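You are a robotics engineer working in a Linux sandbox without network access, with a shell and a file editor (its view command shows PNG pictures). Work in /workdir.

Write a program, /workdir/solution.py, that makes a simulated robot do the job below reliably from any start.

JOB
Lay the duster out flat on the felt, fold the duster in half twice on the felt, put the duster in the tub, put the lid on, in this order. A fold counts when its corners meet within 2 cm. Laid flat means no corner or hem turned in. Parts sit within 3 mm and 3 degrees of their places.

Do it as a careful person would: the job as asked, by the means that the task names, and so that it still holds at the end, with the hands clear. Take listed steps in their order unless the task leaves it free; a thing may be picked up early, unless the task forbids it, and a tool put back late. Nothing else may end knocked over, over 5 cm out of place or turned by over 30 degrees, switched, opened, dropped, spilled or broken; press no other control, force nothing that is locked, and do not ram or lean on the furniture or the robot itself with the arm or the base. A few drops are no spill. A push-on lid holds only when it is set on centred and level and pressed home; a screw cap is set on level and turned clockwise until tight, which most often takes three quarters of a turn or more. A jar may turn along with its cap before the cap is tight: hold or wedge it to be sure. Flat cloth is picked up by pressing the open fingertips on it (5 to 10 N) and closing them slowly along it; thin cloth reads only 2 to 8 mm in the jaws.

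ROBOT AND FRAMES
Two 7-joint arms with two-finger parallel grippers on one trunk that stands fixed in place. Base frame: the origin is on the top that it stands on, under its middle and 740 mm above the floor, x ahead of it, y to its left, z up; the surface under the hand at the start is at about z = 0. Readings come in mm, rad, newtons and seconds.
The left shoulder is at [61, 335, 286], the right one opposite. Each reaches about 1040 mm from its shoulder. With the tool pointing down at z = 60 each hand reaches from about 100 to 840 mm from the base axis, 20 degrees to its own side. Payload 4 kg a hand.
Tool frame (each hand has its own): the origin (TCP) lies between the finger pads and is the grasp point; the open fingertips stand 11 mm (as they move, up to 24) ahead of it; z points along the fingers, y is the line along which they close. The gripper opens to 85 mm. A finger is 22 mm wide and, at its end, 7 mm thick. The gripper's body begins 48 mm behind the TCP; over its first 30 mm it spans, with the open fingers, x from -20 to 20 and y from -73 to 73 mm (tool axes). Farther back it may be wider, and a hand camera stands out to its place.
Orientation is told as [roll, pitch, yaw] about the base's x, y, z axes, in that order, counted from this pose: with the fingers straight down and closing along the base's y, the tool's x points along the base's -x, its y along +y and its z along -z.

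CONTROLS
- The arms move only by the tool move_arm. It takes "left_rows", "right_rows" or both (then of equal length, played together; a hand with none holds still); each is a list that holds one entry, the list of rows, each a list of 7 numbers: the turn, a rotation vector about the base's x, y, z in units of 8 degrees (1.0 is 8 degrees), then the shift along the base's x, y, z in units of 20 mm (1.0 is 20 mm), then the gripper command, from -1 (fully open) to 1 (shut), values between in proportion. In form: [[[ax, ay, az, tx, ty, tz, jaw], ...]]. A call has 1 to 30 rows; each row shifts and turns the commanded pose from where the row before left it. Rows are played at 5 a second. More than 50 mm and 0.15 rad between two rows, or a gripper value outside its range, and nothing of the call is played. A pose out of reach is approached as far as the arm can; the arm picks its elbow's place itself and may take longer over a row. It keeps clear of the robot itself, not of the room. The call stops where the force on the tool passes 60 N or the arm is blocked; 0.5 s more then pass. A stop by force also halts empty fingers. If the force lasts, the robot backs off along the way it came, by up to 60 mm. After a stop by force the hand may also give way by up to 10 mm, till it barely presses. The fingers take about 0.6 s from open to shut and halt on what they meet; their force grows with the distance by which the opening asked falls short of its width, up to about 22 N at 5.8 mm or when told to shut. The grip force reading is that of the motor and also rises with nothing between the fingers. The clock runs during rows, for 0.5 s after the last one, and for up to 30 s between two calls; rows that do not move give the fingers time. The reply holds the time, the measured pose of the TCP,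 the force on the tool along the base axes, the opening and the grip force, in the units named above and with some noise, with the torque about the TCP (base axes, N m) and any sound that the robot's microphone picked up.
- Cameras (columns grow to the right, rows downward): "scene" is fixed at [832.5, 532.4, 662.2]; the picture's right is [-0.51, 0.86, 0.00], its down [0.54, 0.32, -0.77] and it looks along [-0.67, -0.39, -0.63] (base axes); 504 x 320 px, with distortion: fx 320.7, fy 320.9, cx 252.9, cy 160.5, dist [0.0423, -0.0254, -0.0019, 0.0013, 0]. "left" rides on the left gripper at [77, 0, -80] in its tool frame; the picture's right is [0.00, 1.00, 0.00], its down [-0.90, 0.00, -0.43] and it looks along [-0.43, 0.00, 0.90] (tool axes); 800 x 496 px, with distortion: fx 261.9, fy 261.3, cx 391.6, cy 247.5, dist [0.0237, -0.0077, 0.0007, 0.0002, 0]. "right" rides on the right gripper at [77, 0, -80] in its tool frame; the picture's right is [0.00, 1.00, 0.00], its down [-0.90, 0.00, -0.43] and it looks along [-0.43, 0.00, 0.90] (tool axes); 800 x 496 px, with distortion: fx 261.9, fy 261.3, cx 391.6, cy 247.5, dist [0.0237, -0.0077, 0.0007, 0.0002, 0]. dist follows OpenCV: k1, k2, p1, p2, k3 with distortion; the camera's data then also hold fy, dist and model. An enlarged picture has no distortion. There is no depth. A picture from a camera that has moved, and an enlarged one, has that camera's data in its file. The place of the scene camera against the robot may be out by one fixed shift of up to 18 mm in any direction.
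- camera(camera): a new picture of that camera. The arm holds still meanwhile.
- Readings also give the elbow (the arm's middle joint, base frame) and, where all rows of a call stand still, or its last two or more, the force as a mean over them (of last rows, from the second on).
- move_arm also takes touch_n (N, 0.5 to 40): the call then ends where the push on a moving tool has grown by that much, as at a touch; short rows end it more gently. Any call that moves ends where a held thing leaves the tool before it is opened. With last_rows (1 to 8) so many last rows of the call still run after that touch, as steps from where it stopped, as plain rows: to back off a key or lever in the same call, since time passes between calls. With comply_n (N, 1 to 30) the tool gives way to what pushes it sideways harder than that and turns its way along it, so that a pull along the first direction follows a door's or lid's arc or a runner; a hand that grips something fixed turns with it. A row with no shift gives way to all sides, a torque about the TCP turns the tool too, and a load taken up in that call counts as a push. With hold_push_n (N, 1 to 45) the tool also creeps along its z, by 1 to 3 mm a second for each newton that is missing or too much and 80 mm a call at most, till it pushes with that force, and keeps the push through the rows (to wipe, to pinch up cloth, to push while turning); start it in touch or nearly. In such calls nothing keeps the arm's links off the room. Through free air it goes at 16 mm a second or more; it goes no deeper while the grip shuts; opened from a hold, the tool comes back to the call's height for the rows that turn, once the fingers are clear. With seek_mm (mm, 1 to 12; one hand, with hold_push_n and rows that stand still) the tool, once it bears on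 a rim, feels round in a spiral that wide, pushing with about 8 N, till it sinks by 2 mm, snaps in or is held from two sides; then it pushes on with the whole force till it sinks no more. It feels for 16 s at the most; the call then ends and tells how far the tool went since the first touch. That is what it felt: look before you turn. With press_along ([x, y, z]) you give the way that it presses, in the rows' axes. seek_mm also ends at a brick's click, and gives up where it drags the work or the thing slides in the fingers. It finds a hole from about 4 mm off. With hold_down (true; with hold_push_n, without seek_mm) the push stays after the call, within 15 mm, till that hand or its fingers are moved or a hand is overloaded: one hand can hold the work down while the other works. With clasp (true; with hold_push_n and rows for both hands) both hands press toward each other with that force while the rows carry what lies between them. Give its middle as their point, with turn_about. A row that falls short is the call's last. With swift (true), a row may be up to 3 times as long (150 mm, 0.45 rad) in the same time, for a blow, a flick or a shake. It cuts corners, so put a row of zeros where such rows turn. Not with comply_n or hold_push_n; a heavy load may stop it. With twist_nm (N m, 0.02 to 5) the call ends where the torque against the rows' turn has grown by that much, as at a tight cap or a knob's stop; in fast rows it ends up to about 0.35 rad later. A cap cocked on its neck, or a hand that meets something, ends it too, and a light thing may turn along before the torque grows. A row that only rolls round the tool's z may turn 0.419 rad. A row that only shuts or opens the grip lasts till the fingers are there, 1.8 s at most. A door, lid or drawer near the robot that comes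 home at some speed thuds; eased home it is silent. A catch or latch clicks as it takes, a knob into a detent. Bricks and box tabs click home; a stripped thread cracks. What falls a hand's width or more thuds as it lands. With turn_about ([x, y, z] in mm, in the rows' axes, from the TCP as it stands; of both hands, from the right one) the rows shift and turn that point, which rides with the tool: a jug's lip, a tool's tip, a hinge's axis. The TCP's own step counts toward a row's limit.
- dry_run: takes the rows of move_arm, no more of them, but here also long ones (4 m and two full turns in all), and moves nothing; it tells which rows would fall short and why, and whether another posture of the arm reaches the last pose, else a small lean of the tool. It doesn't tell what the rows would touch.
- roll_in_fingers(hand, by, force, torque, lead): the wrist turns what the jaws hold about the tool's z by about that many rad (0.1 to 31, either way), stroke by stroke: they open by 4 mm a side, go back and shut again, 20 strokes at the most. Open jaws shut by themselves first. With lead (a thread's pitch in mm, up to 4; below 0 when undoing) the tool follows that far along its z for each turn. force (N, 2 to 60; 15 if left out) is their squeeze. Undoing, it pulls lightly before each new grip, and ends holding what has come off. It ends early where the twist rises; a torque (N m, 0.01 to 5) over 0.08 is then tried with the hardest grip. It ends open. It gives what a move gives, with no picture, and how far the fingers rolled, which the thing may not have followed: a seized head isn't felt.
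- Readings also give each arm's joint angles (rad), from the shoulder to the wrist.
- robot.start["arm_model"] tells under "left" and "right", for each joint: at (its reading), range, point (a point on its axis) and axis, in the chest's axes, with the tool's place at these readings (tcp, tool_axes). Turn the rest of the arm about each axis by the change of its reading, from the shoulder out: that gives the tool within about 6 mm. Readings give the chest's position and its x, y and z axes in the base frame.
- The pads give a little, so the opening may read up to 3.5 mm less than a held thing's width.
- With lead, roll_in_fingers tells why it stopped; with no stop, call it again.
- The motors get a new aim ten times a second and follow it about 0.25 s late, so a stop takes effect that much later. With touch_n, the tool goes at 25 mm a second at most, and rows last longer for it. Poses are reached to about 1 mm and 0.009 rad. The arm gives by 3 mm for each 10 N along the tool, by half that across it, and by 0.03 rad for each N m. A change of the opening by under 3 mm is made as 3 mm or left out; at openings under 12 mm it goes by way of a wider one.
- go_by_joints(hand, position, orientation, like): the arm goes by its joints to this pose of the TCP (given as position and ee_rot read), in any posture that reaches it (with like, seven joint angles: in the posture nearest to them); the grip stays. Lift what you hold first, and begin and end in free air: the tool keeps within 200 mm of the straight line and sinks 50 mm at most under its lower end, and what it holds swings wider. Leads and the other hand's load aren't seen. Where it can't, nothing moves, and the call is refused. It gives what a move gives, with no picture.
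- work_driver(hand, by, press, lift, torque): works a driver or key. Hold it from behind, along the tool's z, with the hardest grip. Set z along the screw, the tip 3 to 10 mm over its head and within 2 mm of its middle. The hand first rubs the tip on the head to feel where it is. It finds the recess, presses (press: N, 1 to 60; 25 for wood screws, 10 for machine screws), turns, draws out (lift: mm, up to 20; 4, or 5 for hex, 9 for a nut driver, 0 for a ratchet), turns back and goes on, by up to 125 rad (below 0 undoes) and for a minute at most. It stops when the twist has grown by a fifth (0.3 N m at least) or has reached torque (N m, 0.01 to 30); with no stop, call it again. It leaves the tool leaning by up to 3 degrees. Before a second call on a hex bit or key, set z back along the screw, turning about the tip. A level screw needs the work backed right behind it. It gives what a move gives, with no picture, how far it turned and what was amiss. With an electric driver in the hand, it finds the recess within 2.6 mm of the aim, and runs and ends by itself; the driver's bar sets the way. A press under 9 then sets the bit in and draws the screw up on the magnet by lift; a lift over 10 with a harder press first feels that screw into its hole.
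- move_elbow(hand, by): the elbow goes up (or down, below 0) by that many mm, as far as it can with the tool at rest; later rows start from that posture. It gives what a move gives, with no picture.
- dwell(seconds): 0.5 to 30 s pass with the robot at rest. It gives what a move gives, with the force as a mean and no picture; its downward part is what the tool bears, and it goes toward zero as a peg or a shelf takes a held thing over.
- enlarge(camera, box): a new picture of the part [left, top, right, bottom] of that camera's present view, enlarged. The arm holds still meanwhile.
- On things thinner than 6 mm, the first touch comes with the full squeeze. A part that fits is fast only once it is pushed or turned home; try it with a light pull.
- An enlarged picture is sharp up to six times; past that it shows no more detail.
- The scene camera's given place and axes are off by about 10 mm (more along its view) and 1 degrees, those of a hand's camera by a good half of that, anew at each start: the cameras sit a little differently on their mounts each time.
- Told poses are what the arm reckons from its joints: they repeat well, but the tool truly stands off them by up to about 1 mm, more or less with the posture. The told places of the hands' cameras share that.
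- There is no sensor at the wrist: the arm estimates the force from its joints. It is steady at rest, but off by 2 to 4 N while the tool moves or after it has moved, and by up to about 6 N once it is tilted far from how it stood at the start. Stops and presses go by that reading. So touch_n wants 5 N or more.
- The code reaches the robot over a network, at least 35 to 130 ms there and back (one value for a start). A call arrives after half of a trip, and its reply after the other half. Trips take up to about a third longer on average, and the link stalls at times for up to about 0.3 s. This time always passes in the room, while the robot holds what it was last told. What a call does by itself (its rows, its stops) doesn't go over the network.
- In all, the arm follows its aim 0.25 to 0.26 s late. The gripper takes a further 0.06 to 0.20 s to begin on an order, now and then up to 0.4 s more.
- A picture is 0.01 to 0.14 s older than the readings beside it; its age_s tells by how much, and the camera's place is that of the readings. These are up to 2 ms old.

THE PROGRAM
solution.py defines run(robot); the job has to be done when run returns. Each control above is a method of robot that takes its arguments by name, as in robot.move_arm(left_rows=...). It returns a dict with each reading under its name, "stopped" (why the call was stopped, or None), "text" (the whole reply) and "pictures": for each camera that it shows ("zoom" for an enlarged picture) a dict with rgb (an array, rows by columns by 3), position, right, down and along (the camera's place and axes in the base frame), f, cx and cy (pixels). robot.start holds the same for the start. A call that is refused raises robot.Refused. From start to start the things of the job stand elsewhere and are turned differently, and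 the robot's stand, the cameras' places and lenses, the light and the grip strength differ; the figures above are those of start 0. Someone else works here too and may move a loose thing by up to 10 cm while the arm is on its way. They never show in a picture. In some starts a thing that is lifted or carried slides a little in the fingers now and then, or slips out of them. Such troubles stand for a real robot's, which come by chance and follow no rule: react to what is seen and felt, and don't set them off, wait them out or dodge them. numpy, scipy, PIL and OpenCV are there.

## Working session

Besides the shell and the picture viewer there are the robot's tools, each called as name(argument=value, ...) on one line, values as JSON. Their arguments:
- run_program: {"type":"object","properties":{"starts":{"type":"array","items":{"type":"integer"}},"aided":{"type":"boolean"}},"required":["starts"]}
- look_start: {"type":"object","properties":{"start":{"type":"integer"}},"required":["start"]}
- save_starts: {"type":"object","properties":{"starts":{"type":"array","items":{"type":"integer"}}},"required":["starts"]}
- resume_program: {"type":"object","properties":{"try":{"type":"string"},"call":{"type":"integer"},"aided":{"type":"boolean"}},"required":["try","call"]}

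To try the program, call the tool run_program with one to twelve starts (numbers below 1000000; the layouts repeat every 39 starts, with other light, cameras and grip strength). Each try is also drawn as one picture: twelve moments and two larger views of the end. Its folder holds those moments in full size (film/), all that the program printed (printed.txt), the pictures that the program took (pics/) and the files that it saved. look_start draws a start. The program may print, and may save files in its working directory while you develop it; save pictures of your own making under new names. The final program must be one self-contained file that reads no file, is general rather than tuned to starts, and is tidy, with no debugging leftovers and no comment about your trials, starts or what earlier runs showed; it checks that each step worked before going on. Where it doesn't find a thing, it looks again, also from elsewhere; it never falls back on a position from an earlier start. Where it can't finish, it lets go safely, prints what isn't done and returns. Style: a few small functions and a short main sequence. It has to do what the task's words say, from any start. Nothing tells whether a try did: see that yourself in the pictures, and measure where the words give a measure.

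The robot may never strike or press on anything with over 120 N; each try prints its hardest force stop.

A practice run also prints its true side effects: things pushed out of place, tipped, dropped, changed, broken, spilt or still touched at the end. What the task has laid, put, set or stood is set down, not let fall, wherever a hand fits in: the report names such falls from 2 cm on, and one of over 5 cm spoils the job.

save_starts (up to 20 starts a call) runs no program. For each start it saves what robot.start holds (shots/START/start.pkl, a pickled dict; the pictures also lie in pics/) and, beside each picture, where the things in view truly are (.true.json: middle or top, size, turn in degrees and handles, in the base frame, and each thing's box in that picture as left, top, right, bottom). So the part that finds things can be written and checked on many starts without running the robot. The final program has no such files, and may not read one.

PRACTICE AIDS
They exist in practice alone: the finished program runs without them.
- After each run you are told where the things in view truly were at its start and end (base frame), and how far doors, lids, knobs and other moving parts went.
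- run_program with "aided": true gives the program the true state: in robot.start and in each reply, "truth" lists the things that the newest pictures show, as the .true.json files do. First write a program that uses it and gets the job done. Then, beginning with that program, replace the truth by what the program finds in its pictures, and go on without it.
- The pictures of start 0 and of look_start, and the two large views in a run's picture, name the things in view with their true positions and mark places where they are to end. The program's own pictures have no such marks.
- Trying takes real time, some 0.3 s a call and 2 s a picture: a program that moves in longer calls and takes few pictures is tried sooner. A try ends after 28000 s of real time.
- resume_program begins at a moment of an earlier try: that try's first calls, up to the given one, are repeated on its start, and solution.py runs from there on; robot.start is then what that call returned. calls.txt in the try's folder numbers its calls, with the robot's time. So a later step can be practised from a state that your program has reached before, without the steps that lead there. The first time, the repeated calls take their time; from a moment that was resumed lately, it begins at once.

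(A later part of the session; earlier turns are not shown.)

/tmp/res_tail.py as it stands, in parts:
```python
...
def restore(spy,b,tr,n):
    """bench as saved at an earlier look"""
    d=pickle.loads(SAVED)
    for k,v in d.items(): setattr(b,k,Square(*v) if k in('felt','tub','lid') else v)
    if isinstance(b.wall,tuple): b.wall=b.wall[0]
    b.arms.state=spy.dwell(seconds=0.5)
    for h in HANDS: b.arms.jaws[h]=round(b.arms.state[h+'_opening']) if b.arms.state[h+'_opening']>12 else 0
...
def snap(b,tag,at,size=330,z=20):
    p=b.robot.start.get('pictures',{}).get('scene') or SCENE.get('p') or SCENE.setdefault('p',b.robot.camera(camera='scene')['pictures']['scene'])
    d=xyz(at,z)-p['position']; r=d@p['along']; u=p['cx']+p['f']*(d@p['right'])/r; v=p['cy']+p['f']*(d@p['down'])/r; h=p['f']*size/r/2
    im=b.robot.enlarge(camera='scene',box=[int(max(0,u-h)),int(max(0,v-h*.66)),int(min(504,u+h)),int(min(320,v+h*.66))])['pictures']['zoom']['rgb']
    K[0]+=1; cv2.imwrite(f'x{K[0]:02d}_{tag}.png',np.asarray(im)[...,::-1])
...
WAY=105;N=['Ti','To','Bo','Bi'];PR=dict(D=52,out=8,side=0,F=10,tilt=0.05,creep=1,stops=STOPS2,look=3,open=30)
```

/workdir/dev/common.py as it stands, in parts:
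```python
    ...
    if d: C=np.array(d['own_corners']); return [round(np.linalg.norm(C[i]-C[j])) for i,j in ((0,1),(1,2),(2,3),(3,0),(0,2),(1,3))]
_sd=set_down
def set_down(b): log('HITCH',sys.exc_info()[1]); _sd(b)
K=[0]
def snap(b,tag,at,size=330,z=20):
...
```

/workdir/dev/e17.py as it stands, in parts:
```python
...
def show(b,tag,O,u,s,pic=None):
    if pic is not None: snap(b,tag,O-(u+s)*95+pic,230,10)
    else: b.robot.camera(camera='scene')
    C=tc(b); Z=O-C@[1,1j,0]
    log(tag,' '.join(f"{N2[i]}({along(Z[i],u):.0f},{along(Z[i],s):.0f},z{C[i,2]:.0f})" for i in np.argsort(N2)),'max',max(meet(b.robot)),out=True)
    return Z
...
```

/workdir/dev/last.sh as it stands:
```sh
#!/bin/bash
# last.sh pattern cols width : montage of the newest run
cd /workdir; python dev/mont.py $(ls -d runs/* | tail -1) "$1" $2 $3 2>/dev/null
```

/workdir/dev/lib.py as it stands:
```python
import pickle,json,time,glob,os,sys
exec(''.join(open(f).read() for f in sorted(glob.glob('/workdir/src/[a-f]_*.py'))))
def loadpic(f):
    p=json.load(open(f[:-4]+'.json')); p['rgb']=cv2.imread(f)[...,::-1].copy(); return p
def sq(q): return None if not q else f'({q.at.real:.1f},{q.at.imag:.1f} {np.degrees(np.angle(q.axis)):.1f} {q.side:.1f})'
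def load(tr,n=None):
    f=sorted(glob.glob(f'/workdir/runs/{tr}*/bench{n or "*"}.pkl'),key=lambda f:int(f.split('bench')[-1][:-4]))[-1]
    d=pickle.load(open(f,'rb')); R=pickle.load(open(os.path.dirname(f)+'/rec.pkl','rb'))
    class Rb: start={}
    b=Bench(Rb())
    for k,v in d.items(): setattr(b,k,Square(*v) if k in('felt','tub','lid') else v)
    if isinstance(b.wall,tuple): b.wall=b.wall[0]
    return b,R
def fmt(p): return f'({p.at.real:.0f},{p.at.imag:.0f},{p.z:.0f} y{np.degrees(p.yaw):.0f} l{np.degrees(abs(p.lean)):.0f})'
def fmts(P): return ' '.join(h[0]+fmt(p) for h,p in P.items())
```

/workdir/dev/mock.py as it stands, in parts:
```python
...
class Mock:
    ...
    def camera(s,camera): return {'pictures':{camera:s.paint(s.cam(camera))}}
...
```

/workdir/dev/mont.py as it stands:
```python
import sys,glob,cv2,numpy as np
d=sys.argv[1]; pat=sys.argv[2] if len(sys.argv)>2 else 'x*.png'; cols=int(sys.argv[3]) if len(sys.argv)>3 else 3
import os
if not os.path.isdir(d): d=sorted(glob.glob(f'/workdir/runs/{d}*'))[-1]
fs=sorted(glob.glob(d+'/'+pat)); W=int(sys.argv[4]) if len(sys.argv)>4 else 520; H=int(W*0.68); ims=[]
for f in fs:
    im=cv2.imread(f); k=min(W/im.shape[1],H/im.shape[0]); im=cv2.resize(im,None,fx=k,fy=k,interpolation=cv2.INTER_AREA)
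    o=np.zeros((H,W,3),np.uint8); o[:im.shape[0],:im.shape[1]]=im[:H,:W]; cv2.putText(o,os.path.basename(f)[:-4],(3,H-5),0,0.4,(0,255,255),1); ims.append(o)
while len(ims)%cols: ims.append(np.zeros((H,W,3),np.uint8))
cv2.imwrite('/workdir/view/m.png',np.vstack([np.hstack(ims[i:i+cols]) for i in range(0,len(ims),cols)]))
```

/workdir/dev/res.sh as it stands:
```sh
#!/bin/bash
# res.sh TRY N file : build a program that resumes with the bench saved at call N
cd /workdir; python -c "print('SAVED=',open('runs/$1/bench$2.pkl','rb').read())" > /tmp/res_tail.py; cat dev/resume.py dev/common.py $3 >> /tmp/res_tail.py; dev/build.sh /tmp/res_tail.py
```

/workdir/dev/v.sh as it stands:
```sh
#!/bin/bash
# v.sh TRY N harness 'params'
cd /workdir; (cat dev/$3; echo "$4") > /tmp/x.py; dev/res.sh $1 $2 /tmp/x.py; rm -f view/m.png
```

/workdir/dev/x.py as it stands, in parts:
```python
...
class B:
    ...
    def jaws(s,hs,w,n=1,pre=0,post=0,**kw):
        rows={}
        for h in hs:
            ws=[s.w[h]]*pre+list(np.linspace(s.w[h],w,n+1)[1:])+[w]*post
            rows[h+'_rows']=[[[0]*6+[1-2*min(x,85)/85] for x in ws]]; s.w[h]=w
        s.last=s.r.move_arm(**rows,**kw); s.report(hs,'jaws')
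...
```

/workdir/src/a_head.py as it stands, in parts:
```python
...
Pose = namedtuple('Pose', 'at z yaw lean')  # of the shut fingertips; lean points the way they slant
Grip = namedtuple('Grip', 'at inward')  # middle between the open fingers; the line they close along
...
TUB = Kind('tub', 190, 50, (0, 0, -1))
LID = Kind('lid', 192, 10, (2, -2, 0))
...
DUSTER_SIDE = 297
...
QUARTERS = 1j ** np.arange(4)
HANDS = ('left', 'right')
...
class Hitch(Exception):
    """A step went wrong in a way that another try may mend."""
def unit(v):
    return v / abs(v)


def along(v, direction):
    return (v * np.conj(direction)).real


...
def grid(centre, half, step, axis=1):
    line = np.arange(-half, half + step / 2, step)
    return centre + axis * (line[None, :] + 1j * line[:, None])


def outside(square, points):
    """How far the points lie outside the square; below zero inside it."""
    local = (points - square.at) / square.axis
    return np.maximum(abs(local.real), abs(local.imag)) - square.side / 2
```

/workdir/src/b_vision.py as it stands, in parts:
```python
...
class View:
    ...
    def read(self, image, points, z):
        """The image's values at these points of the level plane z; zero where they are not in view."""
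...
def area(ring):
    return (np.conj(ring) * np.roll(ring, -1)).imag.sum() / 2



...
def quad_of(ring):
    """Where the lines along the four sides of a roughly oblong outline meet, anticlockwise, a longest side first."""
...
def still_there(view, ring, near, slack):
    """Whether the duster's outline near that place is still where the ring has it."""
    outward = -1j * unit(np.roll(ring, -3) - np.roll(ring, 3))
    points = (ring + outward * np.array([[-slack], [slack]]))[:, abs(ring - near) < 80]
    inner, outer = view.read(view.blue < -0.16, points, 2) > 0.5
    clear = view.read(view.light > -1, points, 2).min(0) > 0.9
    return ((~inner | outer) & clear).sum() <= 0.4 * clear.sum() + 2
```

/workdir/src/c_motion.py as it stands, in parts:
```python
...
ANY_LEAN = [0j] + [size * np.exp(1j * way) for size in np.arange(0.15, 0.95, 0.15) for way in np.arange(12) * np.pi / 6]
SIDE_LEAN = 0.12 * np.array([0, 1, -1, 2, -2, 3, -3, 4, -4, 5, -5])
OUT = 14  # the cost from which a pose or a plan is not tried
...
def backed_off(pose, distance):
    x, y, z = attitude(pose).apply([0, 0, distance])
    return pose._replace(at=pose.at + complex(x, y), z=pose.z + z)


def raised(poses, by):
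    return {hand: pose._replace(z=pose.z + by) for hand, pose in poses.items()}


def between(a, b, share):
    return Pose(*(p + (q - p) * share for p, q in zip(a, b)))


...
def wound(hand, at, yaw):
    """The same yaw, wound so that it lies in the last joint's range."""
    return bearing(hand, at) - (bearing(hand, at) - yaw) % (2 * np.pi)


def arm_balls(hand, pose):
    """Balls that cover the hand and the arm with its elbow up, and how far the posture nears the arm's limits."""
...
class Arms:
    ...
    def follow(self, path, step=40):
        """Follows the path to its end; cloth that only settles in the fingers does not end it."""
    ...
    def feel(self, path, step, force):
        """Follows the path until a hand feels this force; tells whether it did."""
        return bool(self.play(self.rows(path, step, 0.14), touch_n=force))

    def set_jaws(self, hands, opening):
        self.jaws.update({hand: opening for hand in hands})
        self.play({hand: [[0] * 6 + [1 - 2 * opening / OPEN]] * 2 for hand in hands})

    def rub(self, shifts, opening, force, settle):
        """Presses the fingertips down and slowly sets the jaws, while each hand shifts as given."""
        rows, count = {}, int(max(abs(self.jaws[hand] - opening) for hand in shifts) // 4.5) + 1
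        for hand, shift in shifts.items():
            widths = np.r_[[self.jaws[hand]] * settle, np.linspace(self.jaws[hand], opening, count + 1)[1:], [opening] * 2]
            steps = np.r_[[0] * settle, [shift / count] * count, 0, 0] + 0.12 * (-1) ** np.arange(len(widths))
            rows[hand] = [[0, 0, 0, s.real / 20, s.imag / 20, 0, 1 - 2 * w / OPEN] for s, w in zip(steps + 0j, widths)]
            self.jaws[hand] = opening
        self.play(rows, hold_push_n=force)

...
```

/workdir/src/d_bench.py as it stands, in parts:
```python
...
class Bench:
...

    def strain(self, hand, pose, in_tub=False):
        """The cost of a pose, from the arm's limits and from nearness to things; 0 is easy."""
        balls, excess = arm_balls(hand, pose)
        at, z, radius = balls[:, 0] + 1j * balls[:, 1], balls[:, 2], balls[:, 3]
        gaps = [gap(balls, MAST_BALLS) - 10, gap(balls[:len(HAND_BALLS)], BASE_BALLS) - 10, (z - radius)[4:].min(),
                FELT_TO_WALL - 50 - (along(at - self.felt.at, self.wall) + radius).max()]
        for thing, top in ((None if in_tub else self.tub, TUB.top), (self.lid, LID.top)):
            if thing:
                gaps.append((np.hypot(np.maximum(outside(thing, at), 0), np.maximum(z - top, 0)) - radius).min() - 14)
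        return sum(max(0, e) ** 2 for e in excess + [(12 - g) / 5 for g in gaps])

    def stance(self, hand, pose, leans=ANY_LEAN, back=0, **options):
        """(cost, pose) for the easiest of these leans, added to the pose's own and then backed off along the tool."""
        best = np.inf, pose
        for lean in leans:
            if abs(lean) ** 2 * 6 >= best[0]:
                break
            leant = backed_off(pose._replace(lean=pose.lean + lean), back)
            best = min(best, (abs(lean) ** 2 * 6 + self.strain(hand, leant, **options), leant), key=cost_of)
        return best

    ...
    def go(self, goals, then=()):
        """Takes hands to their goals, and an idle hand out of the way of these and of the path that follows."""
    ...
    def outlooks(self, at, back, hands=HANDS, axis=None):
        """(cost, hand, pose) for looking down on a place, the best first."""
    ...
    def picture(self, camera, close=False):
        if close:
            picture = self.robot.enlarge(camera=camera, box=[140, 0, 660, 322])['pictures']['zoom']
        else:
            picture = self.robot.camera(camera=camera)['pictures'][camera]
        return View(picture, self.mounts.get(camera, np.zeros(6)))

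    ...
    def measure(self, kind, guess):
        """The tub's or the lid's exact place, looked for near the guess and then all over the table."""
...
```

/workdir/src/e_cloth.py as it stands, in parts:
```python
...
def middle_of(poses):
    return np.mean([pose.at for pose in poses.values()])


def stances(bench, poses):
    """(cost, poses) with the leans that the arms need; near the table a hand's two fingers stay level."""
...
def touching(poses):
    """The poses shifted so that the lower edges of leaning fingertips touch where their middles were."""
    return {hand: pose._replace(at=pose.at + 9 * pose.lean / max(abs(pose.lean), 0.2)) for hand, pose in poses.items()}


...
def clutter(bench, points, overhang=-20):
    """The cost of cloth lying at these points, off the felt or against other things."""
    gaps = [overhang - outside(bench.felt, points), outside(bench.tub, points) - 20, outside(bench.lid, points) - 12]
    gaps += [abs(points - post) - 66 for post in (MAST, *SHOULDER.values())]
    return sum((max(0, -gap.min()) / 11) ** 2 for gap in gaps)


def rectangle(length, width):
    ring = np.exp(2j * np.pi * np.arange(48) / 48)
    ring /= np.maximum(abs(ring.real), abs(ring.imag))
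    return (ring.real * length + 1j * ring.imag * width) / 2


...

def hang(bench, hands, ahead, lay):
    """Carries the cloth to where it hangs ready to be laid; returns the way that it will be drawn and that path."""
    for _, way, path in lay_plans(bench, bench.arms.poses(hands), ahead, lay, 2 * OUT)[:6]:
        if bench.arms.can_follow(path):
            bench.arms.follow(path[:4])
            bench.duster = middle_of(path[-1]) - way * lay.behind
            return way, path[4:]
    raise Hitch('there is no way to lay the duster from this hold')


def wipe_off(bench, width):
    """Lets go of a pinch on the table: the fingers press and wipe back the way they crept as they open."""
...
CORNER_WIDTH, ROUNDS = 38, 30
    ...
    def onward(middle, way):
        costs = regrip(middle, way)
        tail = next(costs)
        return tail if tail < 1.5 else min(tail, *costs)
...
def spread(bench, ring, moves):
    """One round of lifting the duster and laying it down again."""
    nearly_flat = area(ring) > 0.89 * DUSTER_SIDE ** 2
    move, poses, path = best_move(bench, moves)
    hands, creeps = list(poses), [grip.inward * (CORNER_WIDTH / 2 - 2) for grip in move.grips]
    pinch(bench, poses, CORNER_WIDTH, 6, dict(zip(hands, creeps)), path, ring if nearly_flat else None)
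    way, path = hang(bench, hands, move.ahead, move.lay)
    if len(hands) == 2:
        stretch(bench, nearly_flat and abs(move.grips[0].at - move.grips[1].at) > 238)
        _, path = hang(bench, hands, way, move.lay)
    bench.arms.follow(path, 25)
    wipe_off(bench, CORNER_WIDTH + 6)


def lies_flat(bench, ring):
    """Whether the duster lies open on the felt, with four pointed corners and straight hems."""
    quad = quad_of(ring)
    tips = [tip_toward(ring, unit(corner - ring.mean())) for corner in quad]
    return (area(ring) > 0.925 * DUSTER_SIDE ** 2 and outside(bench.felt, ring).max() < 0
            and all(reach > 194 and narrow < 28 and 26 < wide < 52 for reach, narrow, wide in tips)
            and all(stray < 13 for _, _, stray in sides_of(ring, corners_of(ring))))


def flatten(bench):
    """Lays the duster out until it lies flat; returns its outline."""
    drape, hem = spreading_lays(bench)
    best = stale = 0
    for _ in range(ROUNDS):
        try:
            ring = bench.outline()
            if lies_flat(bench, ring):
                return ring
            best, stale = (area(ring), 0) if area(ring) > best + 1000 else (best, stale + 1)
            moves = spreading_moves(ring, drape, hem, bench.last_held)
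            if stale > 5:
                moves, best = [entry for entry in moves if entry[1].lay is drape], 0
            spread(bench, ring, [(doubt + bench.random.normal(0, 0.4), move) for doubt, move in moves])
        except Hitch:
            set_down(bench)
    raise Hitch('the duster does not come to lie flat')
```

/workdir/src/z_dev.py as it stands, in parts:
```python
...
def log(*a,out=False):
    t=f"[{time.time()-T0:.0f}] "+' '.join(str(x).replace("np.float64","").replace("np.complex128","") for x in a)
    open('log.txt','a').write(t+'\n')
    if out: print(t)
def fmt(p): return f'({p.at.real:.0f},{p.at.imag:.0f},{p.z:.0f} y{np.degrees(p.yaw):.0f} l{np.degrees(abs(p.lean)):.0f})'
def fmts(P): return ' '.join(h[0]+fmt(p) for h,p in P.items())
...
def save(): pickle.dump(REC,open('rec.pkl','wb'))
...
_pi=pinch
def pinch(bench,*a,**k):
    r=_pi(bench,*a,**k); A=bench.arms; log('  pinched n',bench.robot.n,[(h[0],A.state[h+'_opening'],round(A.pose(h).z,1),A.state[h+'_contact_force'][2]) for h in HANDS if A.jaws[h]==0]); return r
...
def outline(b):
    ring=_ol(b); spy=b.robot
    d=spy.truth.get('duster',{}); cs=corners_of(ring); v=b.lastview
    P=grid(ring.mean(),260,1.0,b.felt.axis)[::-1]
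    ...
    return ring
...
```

View /workdir/view/m.png

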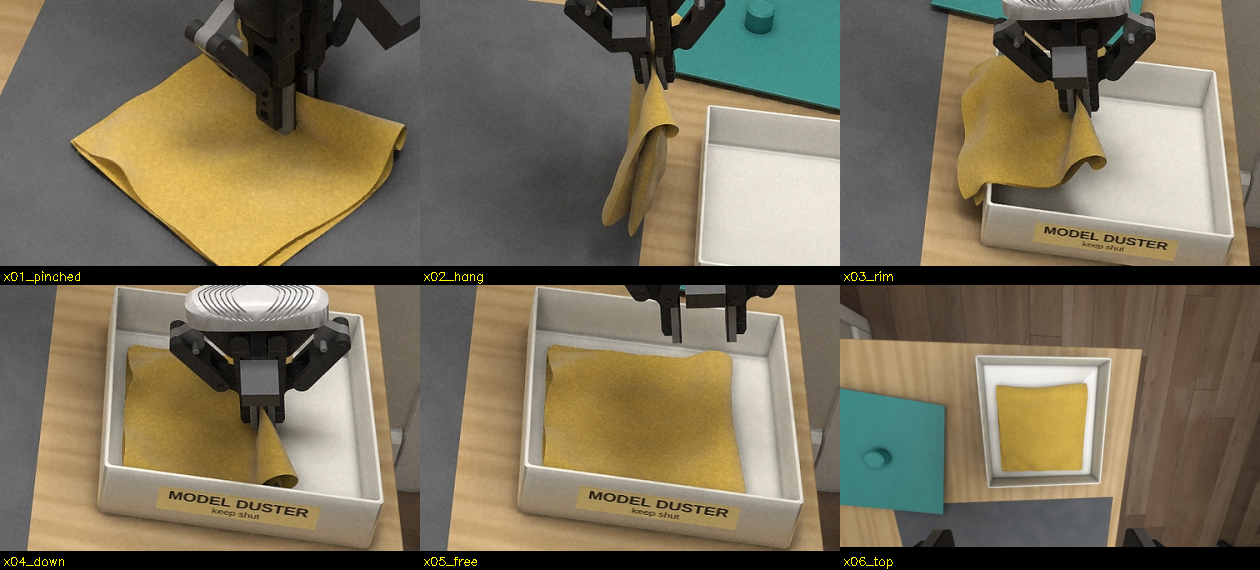

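```bash
cd /workdir; cp -r src /tmp/src_old; python - <<'EOF'
s=open('src/e_cloth.py').read()
a=s.index('def pinch(bench'); z=s.index('def hang(bench')
s=s[:a]+'''def hover(bench, poses, widths, then, ring=None):
    """Takes the open fingers over their places; with a ring, sees that the duster still lies so."""
    bench.arms.jaws.update(zip(poses, widths))
    bench.go({hand: backed_off(pose, 70) for hand, pose in poses.items()}, then)
    if ring is not None and not all(still_there(bench.picture(hand), ring, pose.at, 10) for hand, pose in poses.items()):
        raise Hitch('the duster has been moved')


def pinch(bench, poses, force, creeps=(0, 0)):
    """Presses the hovering fingers on the cloth and shuts them, each hand creeping as given meanwhile."""
    arms, width = bench.arms, max(bench.arms.jaws[hand] for hand in poses)
    arms.follow([{hand: backed_off(pose, 22) for hand, pose in poses.items()}], 20)
    arms.feel([{hand: backed_off(pose, 1) for hand, pose in poses.items()}], 5, 8)
    arms.rub(dict(zip(poses, creeps)), 0, force, 6)
    bench.creeps = {hand: creep / np.exp(1j * poses[hand].yaw) for hand, creep in zip(poses, creeps)}
    if not all(map(arms.holds, poses)):
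        wipe_off(bench, width + 6)
        raise Hitch('the pinch took nothing')


'''+s[z:]
s=s.replace('''    hands, creeps = list(poses), [grip.inward * (CORNER_WIDTH / 2 - 2) for grip in move.grips]
    pinch(bench, poses, CORNER_WIDTH, 6, dict(zip(hands, creeps)), path, ring if nearly_flat else None)
''','''    hands = list(poses)
    hover(bench, poses, [CORNER_WIDTH] * 2, path, ring if nearly_flat else None)
    pinch(bench, poses, 6, [grip.inward * (CORNER_WIDTH / 2 - 2) for grip in move.grips])
''')
s=s.replace('''def lies_flat(bench, ring):''','''def smooth(bench, ring):
    """Presses on both ends of each hem that two hands reach, and pulls it straight."""
    arms, quad = bench.arms, quad_of(ring)
    spots = quad + 26 * unit(ring.mean() - quad)
    for ends in zip(spots, np.roll(spots, -1)):
        way = unit(ends[1] - ends[0])
        cost, poses = min((stances(bench, {hand: Pose(at, 0, wound(hand, at, np.angle(way * turn)), 0j) for hand, at, turn in zip(hands, ends, turns)})
                           for hands, turns in product(permutations(HANDS), product(QUARTERS, repeat=2))), key=cost_of)
        if cost < OUT / 2:
            hover(bench, poses, (0, 0), (), ring)
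            arms.follow([{hand: backed_off(pose, 16) for hand, pose in poses.items()}], 20)
            arms.feel([poses], 5, 6)
            arms.rub(dict(zip(poses, (-12 * way, 12 * way))), 0, 6, 4)
            arms.follow([raised(arms.poses(), 60)], 25)


def lies_flat(bench, ring):''')
s=s.replace('''            if lies_flat(bench, ring):
                return ring
''','''            if lies_flat(bench, ring):
                smooth(bench, ring)
                ring = bench.outline()
                if lies_flat(bench, ring):
                    return ring
''')
open('src/e_cloth.py','w').write(s)
s=open('src/c_motion.py').read()
s=s.replace("rows, count = {}, int(max(abs(self.jaws[hand] - opening) for hand in shifts) // 4.5) + 1",
"rows, count = {}, int(max(abs(self.jaws[hand] - opening) for hand in shifts) // 4.5) + 1 if any(self.jaws[hand] != opening for hand in shifts) else 8")
s=s.replace("""        rows, count = {}, int(max(abs(self.jaws[hand] - opening) for hand in shifts) // 4.5) + 1 if any(self.jaws[hand] != opening for hand in shifts) else 8
""","""        change = max(abs(self.jaws[hand] - opening) for hand in shifts)
        rows, count = {}, int(change // 4.5) + 1 if change else 8
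""")
open('src/c_motion.py','w').write(s)
s=open('src/d_bench.py').read()
s=s.replace("def strain(self, hand, pose, in_tub=False):","def strain(self, hand, pose):")
s=s.replace("""        for thing, top in ((None if in_tub else self.tub, TUB.top), (self.lid, LID.top)):
            if thing:
""","""        for thing, top in ((self.tub, TUB.top), (self.lid, LID.top)):
            if thing and outside(thing, pose.at) > -55:
""")
s=s.replace("def stance(self, hand, pose, leans=ANY_LEAN, back=0, **options):","def stance(self, hand, pose, leans=ANY_LEAN, back=0):").replace("self.strain(hand, leant, **options)","self.strain(hand, leant)")
open('src/d_bench.py','w').write(s)
EOF
cat > src/f_finish.py <<'EOF'


# ---------------------------------------------------------------- folding

HALF = DUSTER_SIDE / 2
FOLD_LAY = ((-215, 160), (-205, 125), (-140, 100), (-75, 65), (-25, 28), (0, 11))  # (ahead of the end, height)s
CREASE_WIDTH, RIDGE_WIDTH = 46, 56
RIDGE = dict(hover=5, up=40, half=14, level=16)


def carried(held, to, turn, z):
    """The hands' poses after they are taken together to that middle and height, and turned about it."""
    spin, level = np.exp(1j * turn), np.mean([pose.z for pose in held.values()])
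    return {hand: Pose(to + (pose.at - middle_of(held)) * spin, z + pose.z - level, pose.yaw + turn, pose.lean * spin)
            for hand, pose in held.items()}


def steady_stances(bench, stops, limit):
    """(cost, first poses) with one sideways lean for each hand that serves at all the stops."""
    cost, leans = 0, {}
    for hand in stops[0]:
        best = limit, 0
        for lean in SIDE_LEAN:
            worst = 40 * lean ** 2
            for pose in (stop[hand] for stop in stops):
                if worst < best[0]:
                    worst = max(worst, 40 * lean ** 2 + bench.strain(hand, pose._replace(lean=pose.lean + lean * np.exp(1j * pose.yaw))))
            best = min(best, (worst, lean), key=cost_of)
        cost, leans[hand] = cost + best[0], best[1]
        if cost >= limit:
            return np.inf, None
    leant = [{hand: pose._replace(lean=pose.lean + leans[hand] * np.exp(1j * pose.yaw)) for hand, pose in stop.items()} for stop in stops]
    cost += max(map(crowding, leant))
    return (cost, leant[0]) if cost < limit else (np.inf, None)


def holds_of(grips):
    """Every way to share two grips out among the hands; near each other, they lean apart."""
    apart = grips[1].at - grips[0].at
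    splays = np.array([1, -1]) * unit(apart) * max(0, 170 - abs(apart)) / 600
    for hands, sides in product(permutations(HANDS), product((1j, -1j), repeat=2)):
        yield {hand: Pose(grip.at, 0, wound(hand, grip.at, np.angle(grip.inward * side)), splay)
               for hand, grip, side, splay in zip(hands, grips, sides, splays)}


def fold_path(held, ahead, middle, way):
    """Lifts a crease, and draws it down that way so that the halves lie on each other with their middle there."""
    end, turn = middle + way * 62, np.angle(way / ahead)
    start, (run, top) = middle_of(held), FOLD_LAY[0]
    rise = [carried(held, start + (end + way * run - start) * share, turn * share, z) for share, z in ((0, 100), (0, top), (0.5, top))]
    return rise + [carried(held, end + way * s, turn, z) for s, z in FOLD_LAY]


def fold_cost(bench, held, ahead, middle, way, limit):
    """(cost, pinching poses) for a fold by this hold."""
    path = fold_path(held, ahead, middle, way)
    cost, poses = steady_stances(bench, [held, path[-1], path[3]], limit)
    return cost + abs(np.angle(way / ahead)) / 2 + abs(middle - 45 * way - middle_of(held)) / 400, poses


def best_fold(bench, creases, spots):
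    """The pinching poses, the side that they face, and the spot for the easiest fold along one of these creases."""
    best, limit = None, 2 * OUT
    holds = [(held, grips[0].inward * side) for grips in creases for held in holds_of(grips) for side in (1, -1)
             if steady_stances(bench, [held], OUT)[0] < OUT]
    for (spot_cost, middle, way), (held, ahead) in product(spots, holds):
        if spot_cost < limit and along(way, ahead) > -0.1:
            cost, poses = fold_cost(bench, held, ahead, middle, way, min(OUT, limit - spot_cost))
            if spot_cost + cost < limit:
                best, limit = (touching(poses), ahead, middle, way), spot_cost + cost
    if not best:
        raise Hitch('the hands do not reach to fold the duster')
    return best


def fold_spots(bench, width, onward):
    """(cost, middle, way)s on the felt for a folded duster of this width; onward(middle, way) costs the next step."""
    spots, shape, trail = [], rectangle(HALF + 20, width + 10), np.linspace(-0.5j, 0.5j, 7) * width - 140
    for way in bench.felt.axis * np.exp(2j * np.pi * np.arange(12) / 12):
        for middle in grid(bench.felt.at, 105, 52.5, bench.felt.axis).ravel():
            cost = clutter(bench, middle + way * shape, -10) + clutter(bench, middle + way * trail, 30) / 8
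            if cost < 3:
                spots.append((cost + onward(middle, way), middle, way))
    return sorted(spots, key=cost_of)


def second_fold_cost(bench, middle, way):
    best = OUT
    for held in holds_of([Grip(middle + side * 60 * way, 1j * way) for side in (1, -1)]):
        for ahead, shift in product((1j * way, -1j * way), (0, -60)):
            best = min(best, fold_cost(bench, held, ahead, middle + shift * ahead, ahead, best)[0])
    return best


def facing(ring, way):
    """The outline's corners, beginning with the side that faces that way."""
    quad = quad_of(ring)
    return np.roll(quad, -np.argmax(along(quad + np.roll(quad, -1), way)))


def lay_crease(bench, held, ahead, middle, way):
    path, bench.duster = fold_path(held, ahead, middle, way), middle
    bench.arms.follow(path[:4], 25)
    bench.arms.follow(path[4:], 20)
    bench.arms.set_jaws(HANDS, 18)
    bench.arms.follow([raised(bench.arms.poses(), 70)], 25)


def as_reached(bench, poses):
    return {hand: pose._replace(at=bench.arms.pose(hand).at) for hand, pose in poses.items()}


def fold_once(bench, ring):
    """Lifts the flat duster by the middles of two hems and lays it down double; returns the way to its crease."""
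    quad = quad_of(ring)
    middles, creases = (quad + np.roll(quad, -1)) / 2, []
    for a, b in (middles[::2], middles[1::2]):
        across = unit(b - a)
        creases.append([Grip(a + 18 * across, 1j * across), Grip(b - 18 * across, 1j * across)])
    poses, *lay = best_fold(bench, creases, fold_spots(bench, DUSTER_SIDE, lambda *spot: second_fold_cost(bench, *spot)))
    hover(bench, poses, [CREASE_WIDTH] * 2, fold_path(poses, *lay), ring)
    pinch(bench, poses, 7)
    lay_crease(bench, as_reached(bench, poses), *lay)
    return lay[-1]


def take_ridge(bench, poses):
    """Pinches the folded edge and lifts it, which raises both layers as a ridge between the other hand's fingers."""
    arms, (at_hems, at_fold) = bench.arms, poses
    held = {at_hems: backed_off(poses[at_hems], RIDGE['hover'])}
    arms.follow([held], 20)
    pinch(bench, {at_fold: poses[at_fold]}, 7)
    lifter, inward = as_reached(bench, poses)[at_fold], unit(poses[at_hems].at - poses[at_fold].at)
    arms.follow([{at_fold: lifter._replace(at=lifter.at + 4 * inward, z=RIDGE['up'])}], 15)
    arms.set_jaws([at_hems], RIDGE['half'])
    held[at_fold] = lifter._replace(z=RIDGE['level'])
    arms.follow([held], 15)
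    arms.set_jaws([at_hems], 0)
    if not arms.holds(at_hems):
        raise Hitch('the ridge was missed')
    held[at_fold] = held[at_fold]._replace(at=lifter.at - 2 * inward)
    return held


def fold_again(bench, ring, to_crease):
    """Lifts the doubled duster across its middle and lays it down fourfold; returns the way to the new crease."""
    quad = facing(ring, -to_crease)
    across, hems = 1j * unit(quad[1] - quad[0]), quad[:2].mean()
    fold = hems + across * along(quad[2:].mean() - hems, across)
    crease = [Grip(hems + 18 * across, 1j * across), Grip(fold - 8 * across, 1j * across)]
    spots = fold_spots(bench, HALF, lambda middle, way: stowing_plan(bench, Grip(middle + 52 * way, -way), ROUGH_LEANS)[0])
    poses, *lay = best_fold(bench, [crease], spots)
    hover(bench, poses, (RIDGE_WIDTH, CREASE_WIDTH), fold_path(poses, *lay), ring)
    lay_crease(bench, take_ridge(bench, poses), *lay)
    return lay[-1]


def is_folded(bench, ring, to_crease, width):
    """Whether the duster lies on the felt as a neat oblong; a layer that is askew or short makes another stand out."""
    quad = facing(ring, to_crease)
    local = (ring - quad[:2].mean()) / (1j * unit(quad[1] - quad[0]))
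    return (HALF - 12 < local.real.max() < HALF + 12 and width - 14 < np.ptp(local.imag) < width + 16
            and area(ring) > 0.9 * HALF * width and outside(bench.felt, ring).max() < 5)


# ---------------------------------------------------------------- the tub and the lid

TUB_LAY = ((-130, 155), (-115, 125), (-60, 100), (-15, 72), (15, 52), (30, 30), (32, 16))  # (ahead of its middle, height)s
TUB_LEANS = [complex(pitch, roll) for roll in (0, 0.15, -0.15, 0.3, -0.3) for pitch in (0.2, 0.4, 0)]
ROUGH_LEANS = [0.3, 0.2 + 0.25j, 0.2 - 0.25j]
BITE, BITE_WIDTH = 52, 60
KNOB_WIDTH, SEAT = 28, 43


def tub_path(held, ahead, tub, way, lean):
    """Lifts the folded duster by its crease and draws it over the tub's rim and down inside, that way."""
    (hand, pose), top = *held.items(), TUB_LAY[0][1]
    lay = [Pose(tub.at + way * s, z, pose.yaw + np.angle(way / ahead), way * lean) for s, z in TUB_LAY]
    rise = [between(pose, lay[0], share)._replace(z=z) for share, z in ((0, top / 2), (0.15, top), (0.6, top))]
    return [{hand: stop} for stop in rise + lay]


def stowing_plan(bench, grip, leans):
    """(cost, pinching pose, way, lean) for the easiest way to take the duster to the tub by this grip."""
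    best = 2 * OUT, None, 0, 0
    for hand, side in product(HANDS, (1j, -1j)):
        yaw = wound(hand, grip.at, np.angle(grip.inward * side))
        pinch_cost, pose = bench.stance(hand, Pose(grip.at, 0, yaw, 0j), SIDE_LEAN * np.exp(1j * yaw))
        for way, lean in product(bench.tub.axis * QUARTERS, leans):
            cost = pinch_cost + 30 * abs(pose.lean) ** 2 + 25 * lean.imag ** 2 + 3 * (lean.real - 0.25) ** 2
            cost += abs(np.angle(-way / grip.inward)) / 2 + abs(bench.tub.at - 130 * way - grip.at) / 300
            if cost < best[0]:
                path = tub_path({hand: pose}, -grip.inward, bench.tub, way, lean)
                cost += max(bench.strain(hand, path[k][hand]) for k in (2, 3, -1))
                best = min(best, (cost, {hand: pose}, way, lean), key=cost_of)
    return best


def stow(bench, ring, to_crease):
    """Sweeps all layers at the crease into the fingers, and lays the duster in the tub."""
    arms, quad = bench.arms, facing(ring, to_crease)
    ahead = -1j * unit(quad[1] - quad[0])
    _, poses, way, lean = stowing_plan(bench, Grip(quad[:2].mean() - ahead * (BITE - BITE_WIDTH / 2), -ahead), TUB_LEANS)
    if not poses:
        raise Hitch('no hand reaches both the duster and the tub')
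    (hand, pose), = touching(poses).items()
    tipped = {hand: pose._replace(lean=pose.lean - 0.05 * ahead)}  # the outer finger is to stay on the felt
    hover(bench, tipped, [BITE_WIDTH], tub_path(poses, ahead, bench.tub, way, lean), ring)
    pinch(bench, tipped, 10, [-ahead * (BITE_WIDTH / 2 - 2)])
    path = tub_path(as_reached(bench, {hand: pose}), ahead, bench.tub, way, lean)
    arms.follow(path[:4], 25)
    arms.follow(path[4:], 18)
    arms.set_jaws([hand], 30)
    arms.follow([raised(arms.poses([hand]), 90)], 20)


def lid_plan(bench):
    """The hand, its pose at the lid's knob and its pose with the lid on the tub."""
    found = []
    for hand, heading, lean, quarter in product(HANDS, np.arange(12) * np.pi / 6, SIDE_LEAN, QUARTERS):
        turn = np.angle(bench.tub.axis * quarter / bench.lid.axis)
        if abs(turn) < 2:
            take = Pose(bench.lid.at, 24 + 11 * abs(lean), wound(hand, bench.lid.at, heading), lean * np.exp(1j * heading))
            put = Pose(bench.tub.at, take.z + SEAT, take.yaw + turn, take.lean * np.exp(1j * turn))
            take, put = backed_off(take, -12), backed_off(put, -12)
            strain = max(bench.strain(hand, pose._replace(z=80)) for pose in (take, between(take, put, 0.5), put))
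            found.append((strain + 12 * lean ** 2 + abs(turn) / 2, hand, take, put))
    return min(found, key=cost_of)[1:]


def put_lid_on(bench):
    arms = bench.arms
    bench.tub = bench.measure(TUB, bench.tub)
    bench.lid = bench.measure(LID, bench.lid)
    hand, take, put = lid_plan(bench)
    arms.jaws[hand] = 55
    bench.go({hand: backed_off(take, 70)}, [{hand: put}])
    arms.follow([{hand: take}], 20)
    arms.set_jaws([hand], 34)
    arms.set_jaws([hand], 0)
    arms.follow([{hand: take._replace(z=take.z + 60)}, {hand: put._replace(z=take.z + 60)}], 20)
    arms.feel([{hand: put._replace(z=put.z - 4)}], 3, 12)
    log('lid z', arms.pose(hand).z - take.z, arms.state[hand + '_contact_force'], arms.state[hand + '_opening'], out=True)
    arms.set_jaws([hand], 55)
    arms.follow([{hand: backed_off(arms.pose(hand), 80)}], 25)


def fold_and_stow(bench):
    creases = []
    for _ in range(12):
        try:
            ring = bench.outline()
            if len(creases) == 2 and is_folded(bench, ring, creases[1], HALF):
                bench.tub = bench.measure(TUB, bench.tub)
                return stow(bench, ring, creases[1])
            if creases and is_folded(bench, ring, creases[0], DUSTER_SIDE):
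                creases = [creases[0], fold_again(bench, ring, creases[0])]
            else:
                creases = []
                creases = [fold_once(bench, flatten(bench))]
        except Hitch:
            set_down(bench)
    raise Hitch('the duster is not folded')
EOF
python - <<'EOF'
s=open('/workdir/src/z_dev.py').read()
s+='''
def wrap(name,show):
    f=globals()[name]
    def g(*a,**k):
        t=time.time(); r=f(*a,**k); log(' ',name,show(r,*a),f'{time.time()-t:.0f}s'); return r
    globals()[name]=g
wrap('best_fold',lambda r,*a:fmts(r[0])+' -> '+fmts(fold_path(*r)[-1]))
wrap('lid_plan',lambda r,*a:r[0]+fmt(r[1])+fmt(r[2]))
wrap('fold_spots',lambda r,*a:f'{len(r)} best {r[0][0]:.1f}' if r else 'none')
def corners4(b):
    d=b.robot.truth.get('duster')
    if d: C=np.array(d['own_corners']); return [round(np.linalg.norm(C[i]-C[j])) for i,j in ((0,1),(1,2),(2,3),(3,0),(0,2),(1,3))]
_if=is_folded
def is_folded(b,ring,way,width):
    r=_if(b,ring,way,width); quad=facing(ring,way); local=(ring-quad[:2].mean())/(1j*unit(quad[1]-quad[0]))
    REC[-1].setdefault('checks',[]).append((way,width,r)); save()
    log(f'  folded? {width:.0f} {int(r)} n{b.robot.n} len {local.real.max():.0f} wid {np.ptp(local.imag):.0f} way {np.degrees(np.angle(way)):.0f}',corners4(b),out=abs(area(ring)/HALF/width-1)<0.4); return r
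_tr=take_ridge
def take_ridge(b,P):
    r=_tr(b,P); b.robot.camera(camera='scene'); log('  ridge',[b.arms.state[h+'_opening'] for h in P],corners4(b)); return r
_sd=set_down
def set_down(b): log('HITCH',b.robot.n,sys.exc_info()[1],out=True); _sd(b)
'''
open('/workdir/src/z_dev.py','w').write(s)
s=open('/workdir/dev/common.py').read()
s=s.replace("_sd=set_down\ndef set_down(b): log('HITCH',sys.exc_info()[1]); _sd(b)\n","")
open('/workdir/dev/common.py','w').write(s)
EOF
cat > /tmp/o.py <<'EOF'
exec(open('/workdir/dev/lib.py').read())
for tr in ('058_start2','024_start9'):
    b,R=load(tr); t=time.time()
    s1=fold_spots(b,DUSTER_SIDE,lambda *s:second_fold_cost(b,*s)); print(len(s1),[round(s[0],1) for s in s1[:5]],time.time()-t); t=time.time()
    s2=fold_spots(b,HALF,lambda m,w:stowing_plan(b,Grip(m+52*w,-w),ROUGH_LEANS)[0]); print(len(s2),[round(s[0],1) for s in s2[:5]],time.time()-t); t=time.time()
    h,a,p=lid_plan(b); print(h,fmt(a),fmt(p),time.time()-t)
EOF
python /tmp/o.py
```

```text
78 [np.float64(0.7), np.float64(0.7), np.float64(2.3), np.float64(2.3), np.float64(2.4)] 13.917049884796143
254 [np.float64(0.2), np.float64(0.3), np.float64(0.3), np.float64(0.4), np.float64(0.4)] 4.927631139755249
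left (546,630,13 y-210 l7) (768,477,56 y-200 l7) 0.9809412956237793
70 [np.float64(0.1), np.float64(0.1), np.float64(0.3), np.float64(0.4), np.float64(0.4)] 8.082062482833862
244 [np.float64(0.2), np.float64(0.3), np.float64(0.4), np.float64(0.5), np.float64(0.5)] 2.317896842956543
left (325,392,12 y-270 l0) (584,225,55 y-307 l0) 0.3337385654449463
```

```bash
cd /workdir; cat > dev/x6.py <<'EOF'
def test(spy,b):
    restore(spy,b,0,0); O=22-28j; RIDGE.update(PR.get('R',{}))
    way=np.exp(1j*np.radians(WAY)); ring=b.outline()
    if PR['from']==0:
        way=fold_once(b,flatten(b)); ring=b.outline()
    if PR['from']<=1:
        is_folded(b,ring,way,DUSTER_SIDE); way=fold_again(b,ring,way); ring=b.outline(); snap(b,'packet',ring.mean()+O,260,10)
    is_folded(b,ring,way,HALF)
    if PR['to']<3: return
    stow(b,ring,way); snap(b,'stowed',b.tub.at+O,300,20); log('in tub',corners4(b),spy.n,out=True)
    if PR['to']<4: return
    put_lid_on(b); snap(b,'lid',b.tub.at+O,300,40)
EOF
dev/v.sh 058_start2 22 x6.py "WAY=15.4;PR={'from':1,'to':4}"
```

```text
(no output)
```

resume_program(try="058_start2", call=163, aided=true)

```text
start 2: the program ran to its end; ended at 458 s after 79 calls; force stops 8, the hardest at 82 N; side effects: none; picture: runs/075_start2/film.png
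truly, at the start (base frame, mm): duster middle [199.0, 77.0, 17.0], its own corners [[311.0, 62.0, 5.0], [261.0, -10.0, 6.0], [125.0, 131.0, 1.0], [252.0, 153.0, 4.0]], 29% lying open; felt top [474.0, 276.0, 0.0], turned 45.0 degrees; duster tub top [768.0, 477.0, 4.0], turned 46.0 degrees; tub middle [768.0, 477.0, 25.0], turned 46.0 degrees; tub lid middle [545.0, 630.0, 17.0], turned -54.0 degrees
truly, at the end (base frame, mm): duster middle [759.0, 473.0, 10.0], its own corners [[673.0, 511.0, 10.0], [675.0, 468.0, 9.0], [657.0, 468.0, 7.0], [668.0, 478.0, 6.0]], 26% lying open; felt top [474.0, 276.0, 0.0], turned 45.0 degrees; duster tub top [768.0, 477.0, 4.0], turned 46.0 degrees; tub middle [768.0, 477.0, 25.0], turned 46.0 degrees; tub lid middle [545.0, 630.0, 17.0], turned -54.0 degrees
[3]   folded? 297 1 n4 len 147 wid 303 way 15 [8, 293, 7, 295, 297, 291]
[109]   folded? 148 1 n26 len 152 wid 159 way 105 [2, 4, 6, 7, 2, 7]
[165] in tub [43, 18, 15, 34, 46, 13] 37
[211] EXC Hitch('no hand gets to look there') [('test', 1314), ('put_lid_on', 1164), ('measure', 606), ('look_down', 1237), ('look_down', 600), ('view_from', 572)]
[211] end t 458.4 calls 79 [(0.49), (0.26)]
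```

```bash
cd /workdir; dev/last.sh 'x*.png' 3 420; cat $(ls -d runs/* | tail -1)/log.txt | cut -c1-170
```

```text
[1] 1 LONG dwell 301.7 t: 301.7 | left_position: [435.8, 239.4, 324.2] | left_ee_rot: [-0.004, 0.004, -2.349] | left_contact_force: [-0.3, -0.3, 0.8] | left_mean force: [
[3] #1 n4 t304 area 0.493 open 0.51 [(89, 0), (92, 0), (89, 3), (99, 1)]
[3]   folded? 297 1 n4 len 147 wid 303 way 15 [8, 293, 7, 295, 297, 291]
[6]   fold_spots 254 best 0.2 3s
[7]   best_fold r(386,226,0 y16 l5) l(495,257,0 y-164 l5) -> r(328,320,11 y15 l5) l(437,350,11 y-165 l5) 1s
[15] 7 elbow right [257.1, -51.9, 533.1]
[45]   pinched n 13 [('l', 3.5, (2.2), 7.6)]
[77]   ridge [4.0, 3.5] [5, 231, 4, 236, 235, 232]
[109] #2 n25 t363 area 0.256 open 0.27 [(88, 5), (92, 2), (82, 3), (96, 2)]
[109]   folded? 148 1 n26 len 152 wid 159 way 105 [2, 4, 6, 7, 2, 7]
[131]   pinched n 32 [('l', 2.9, (2.3), 8.1)]
[165] in tub [43, 18, 15, 34, 46, 13] 37
[176] 46 elbow left [287.0, 448.9, 619.0]
[179] 49 STOP row 7 (left hand): the force on the tool passed its limit at 78 N (the readings are from 
[187] 55 STOP row 15 (left hand): the force on the tool passed its limit at 62 N (the readings are from
[188] 57 STOP row 6 (left hand): the force on the tool passed its limit at 64 N (the readings are from 
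[194] 63 STOP row 20 (left hand): the force on the tool passed its limit at 82 N (the readings are from
[196] 65 STOP row 6 (left hand): the force on the tool passed its limit at 62 N (the readings are from 
[202] 71 STOP row 15 (left hand): the force on the tool passed its limit at 69 N (the readings are from
[204] 73 STOP row 7 (left hand): the force on the tool passed its limit at 61 N (the readings are from 
[211] 79 STOP row 30 (left hand): the force on the tool passed its limit at 67 N (the readings are from
[211] EXC Hitch('no hand gets to look there') [('test', 1314), ('put_lid_on', 1164), ('measure', 606), ('look_down', 1237), ('look_down', 600), ('view_from', 572)]
[211] end t 458.4 calls 79 [(0.49), (0.26)]
```

View /workdir/view/m.png

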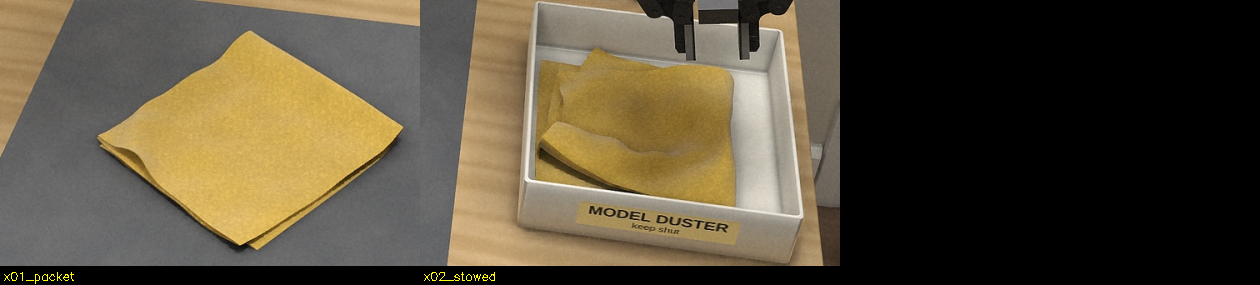

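```bash
cd /workdir; sed -n 200,216p runs/075_start2/calls.txt | cut -c1-200; cat > /tmp/o.py <<'EOF'
exec(open('/workdir/dev/lib.py').read())
b,R=load('075'); print(b.wall,sq(b.lid),sq(b.tub),b.mounts.keys())
b.arms.pose=lambda h: Pose(767+477j,300,np.radians(-135),0j)
for c,h,p in b.outlooks(b.lid.at,245,['left'],b.lid.axis): print(round(c,1),fmt(p),np.round(np.degrees(np.angle(p.lean))),round(b.strain(h,p),1), round(along(arm_balls(h,p)[0][:,:2]@[1,1j]-b.felt.at,b.wall).max()))
EOF
python /tmp/o.py
```

```text
200 387.0 s enlarge
201 387.3 s dry_run
202 391.4 s move_arm
203 391.6 s enlarge
204 391.8 s camera
205 392.0 s camera
206 392.2 s camera
207 392.9 s dry_run
208 398.8 s move_arm
209 400.5 s move_elbow
210 400.7 s enlarge
211 401.4 s dry_run
212 404.1 s move_arm
213 404.4 s dry_run
214 411.1 s move_arm
215 411.2 s dry_run
216 412.9 s move_arm
(-0.7116774993270557+0.7025063252039718j) (544.9,630.2 36.3 191.8) (767.0,477.1 45.8 189.7) dict_keys(['left'])
1.8 (532,621,245 y-144 l0) 0.0 0 325
2.1 (554,618,245 y-54 l0) 0.0 0 323
2.2 (536,643,245 y-234 l0) 0.0 0 326
16.9 (558,473,179 y-324 l43) 90.0 0.4 299
```

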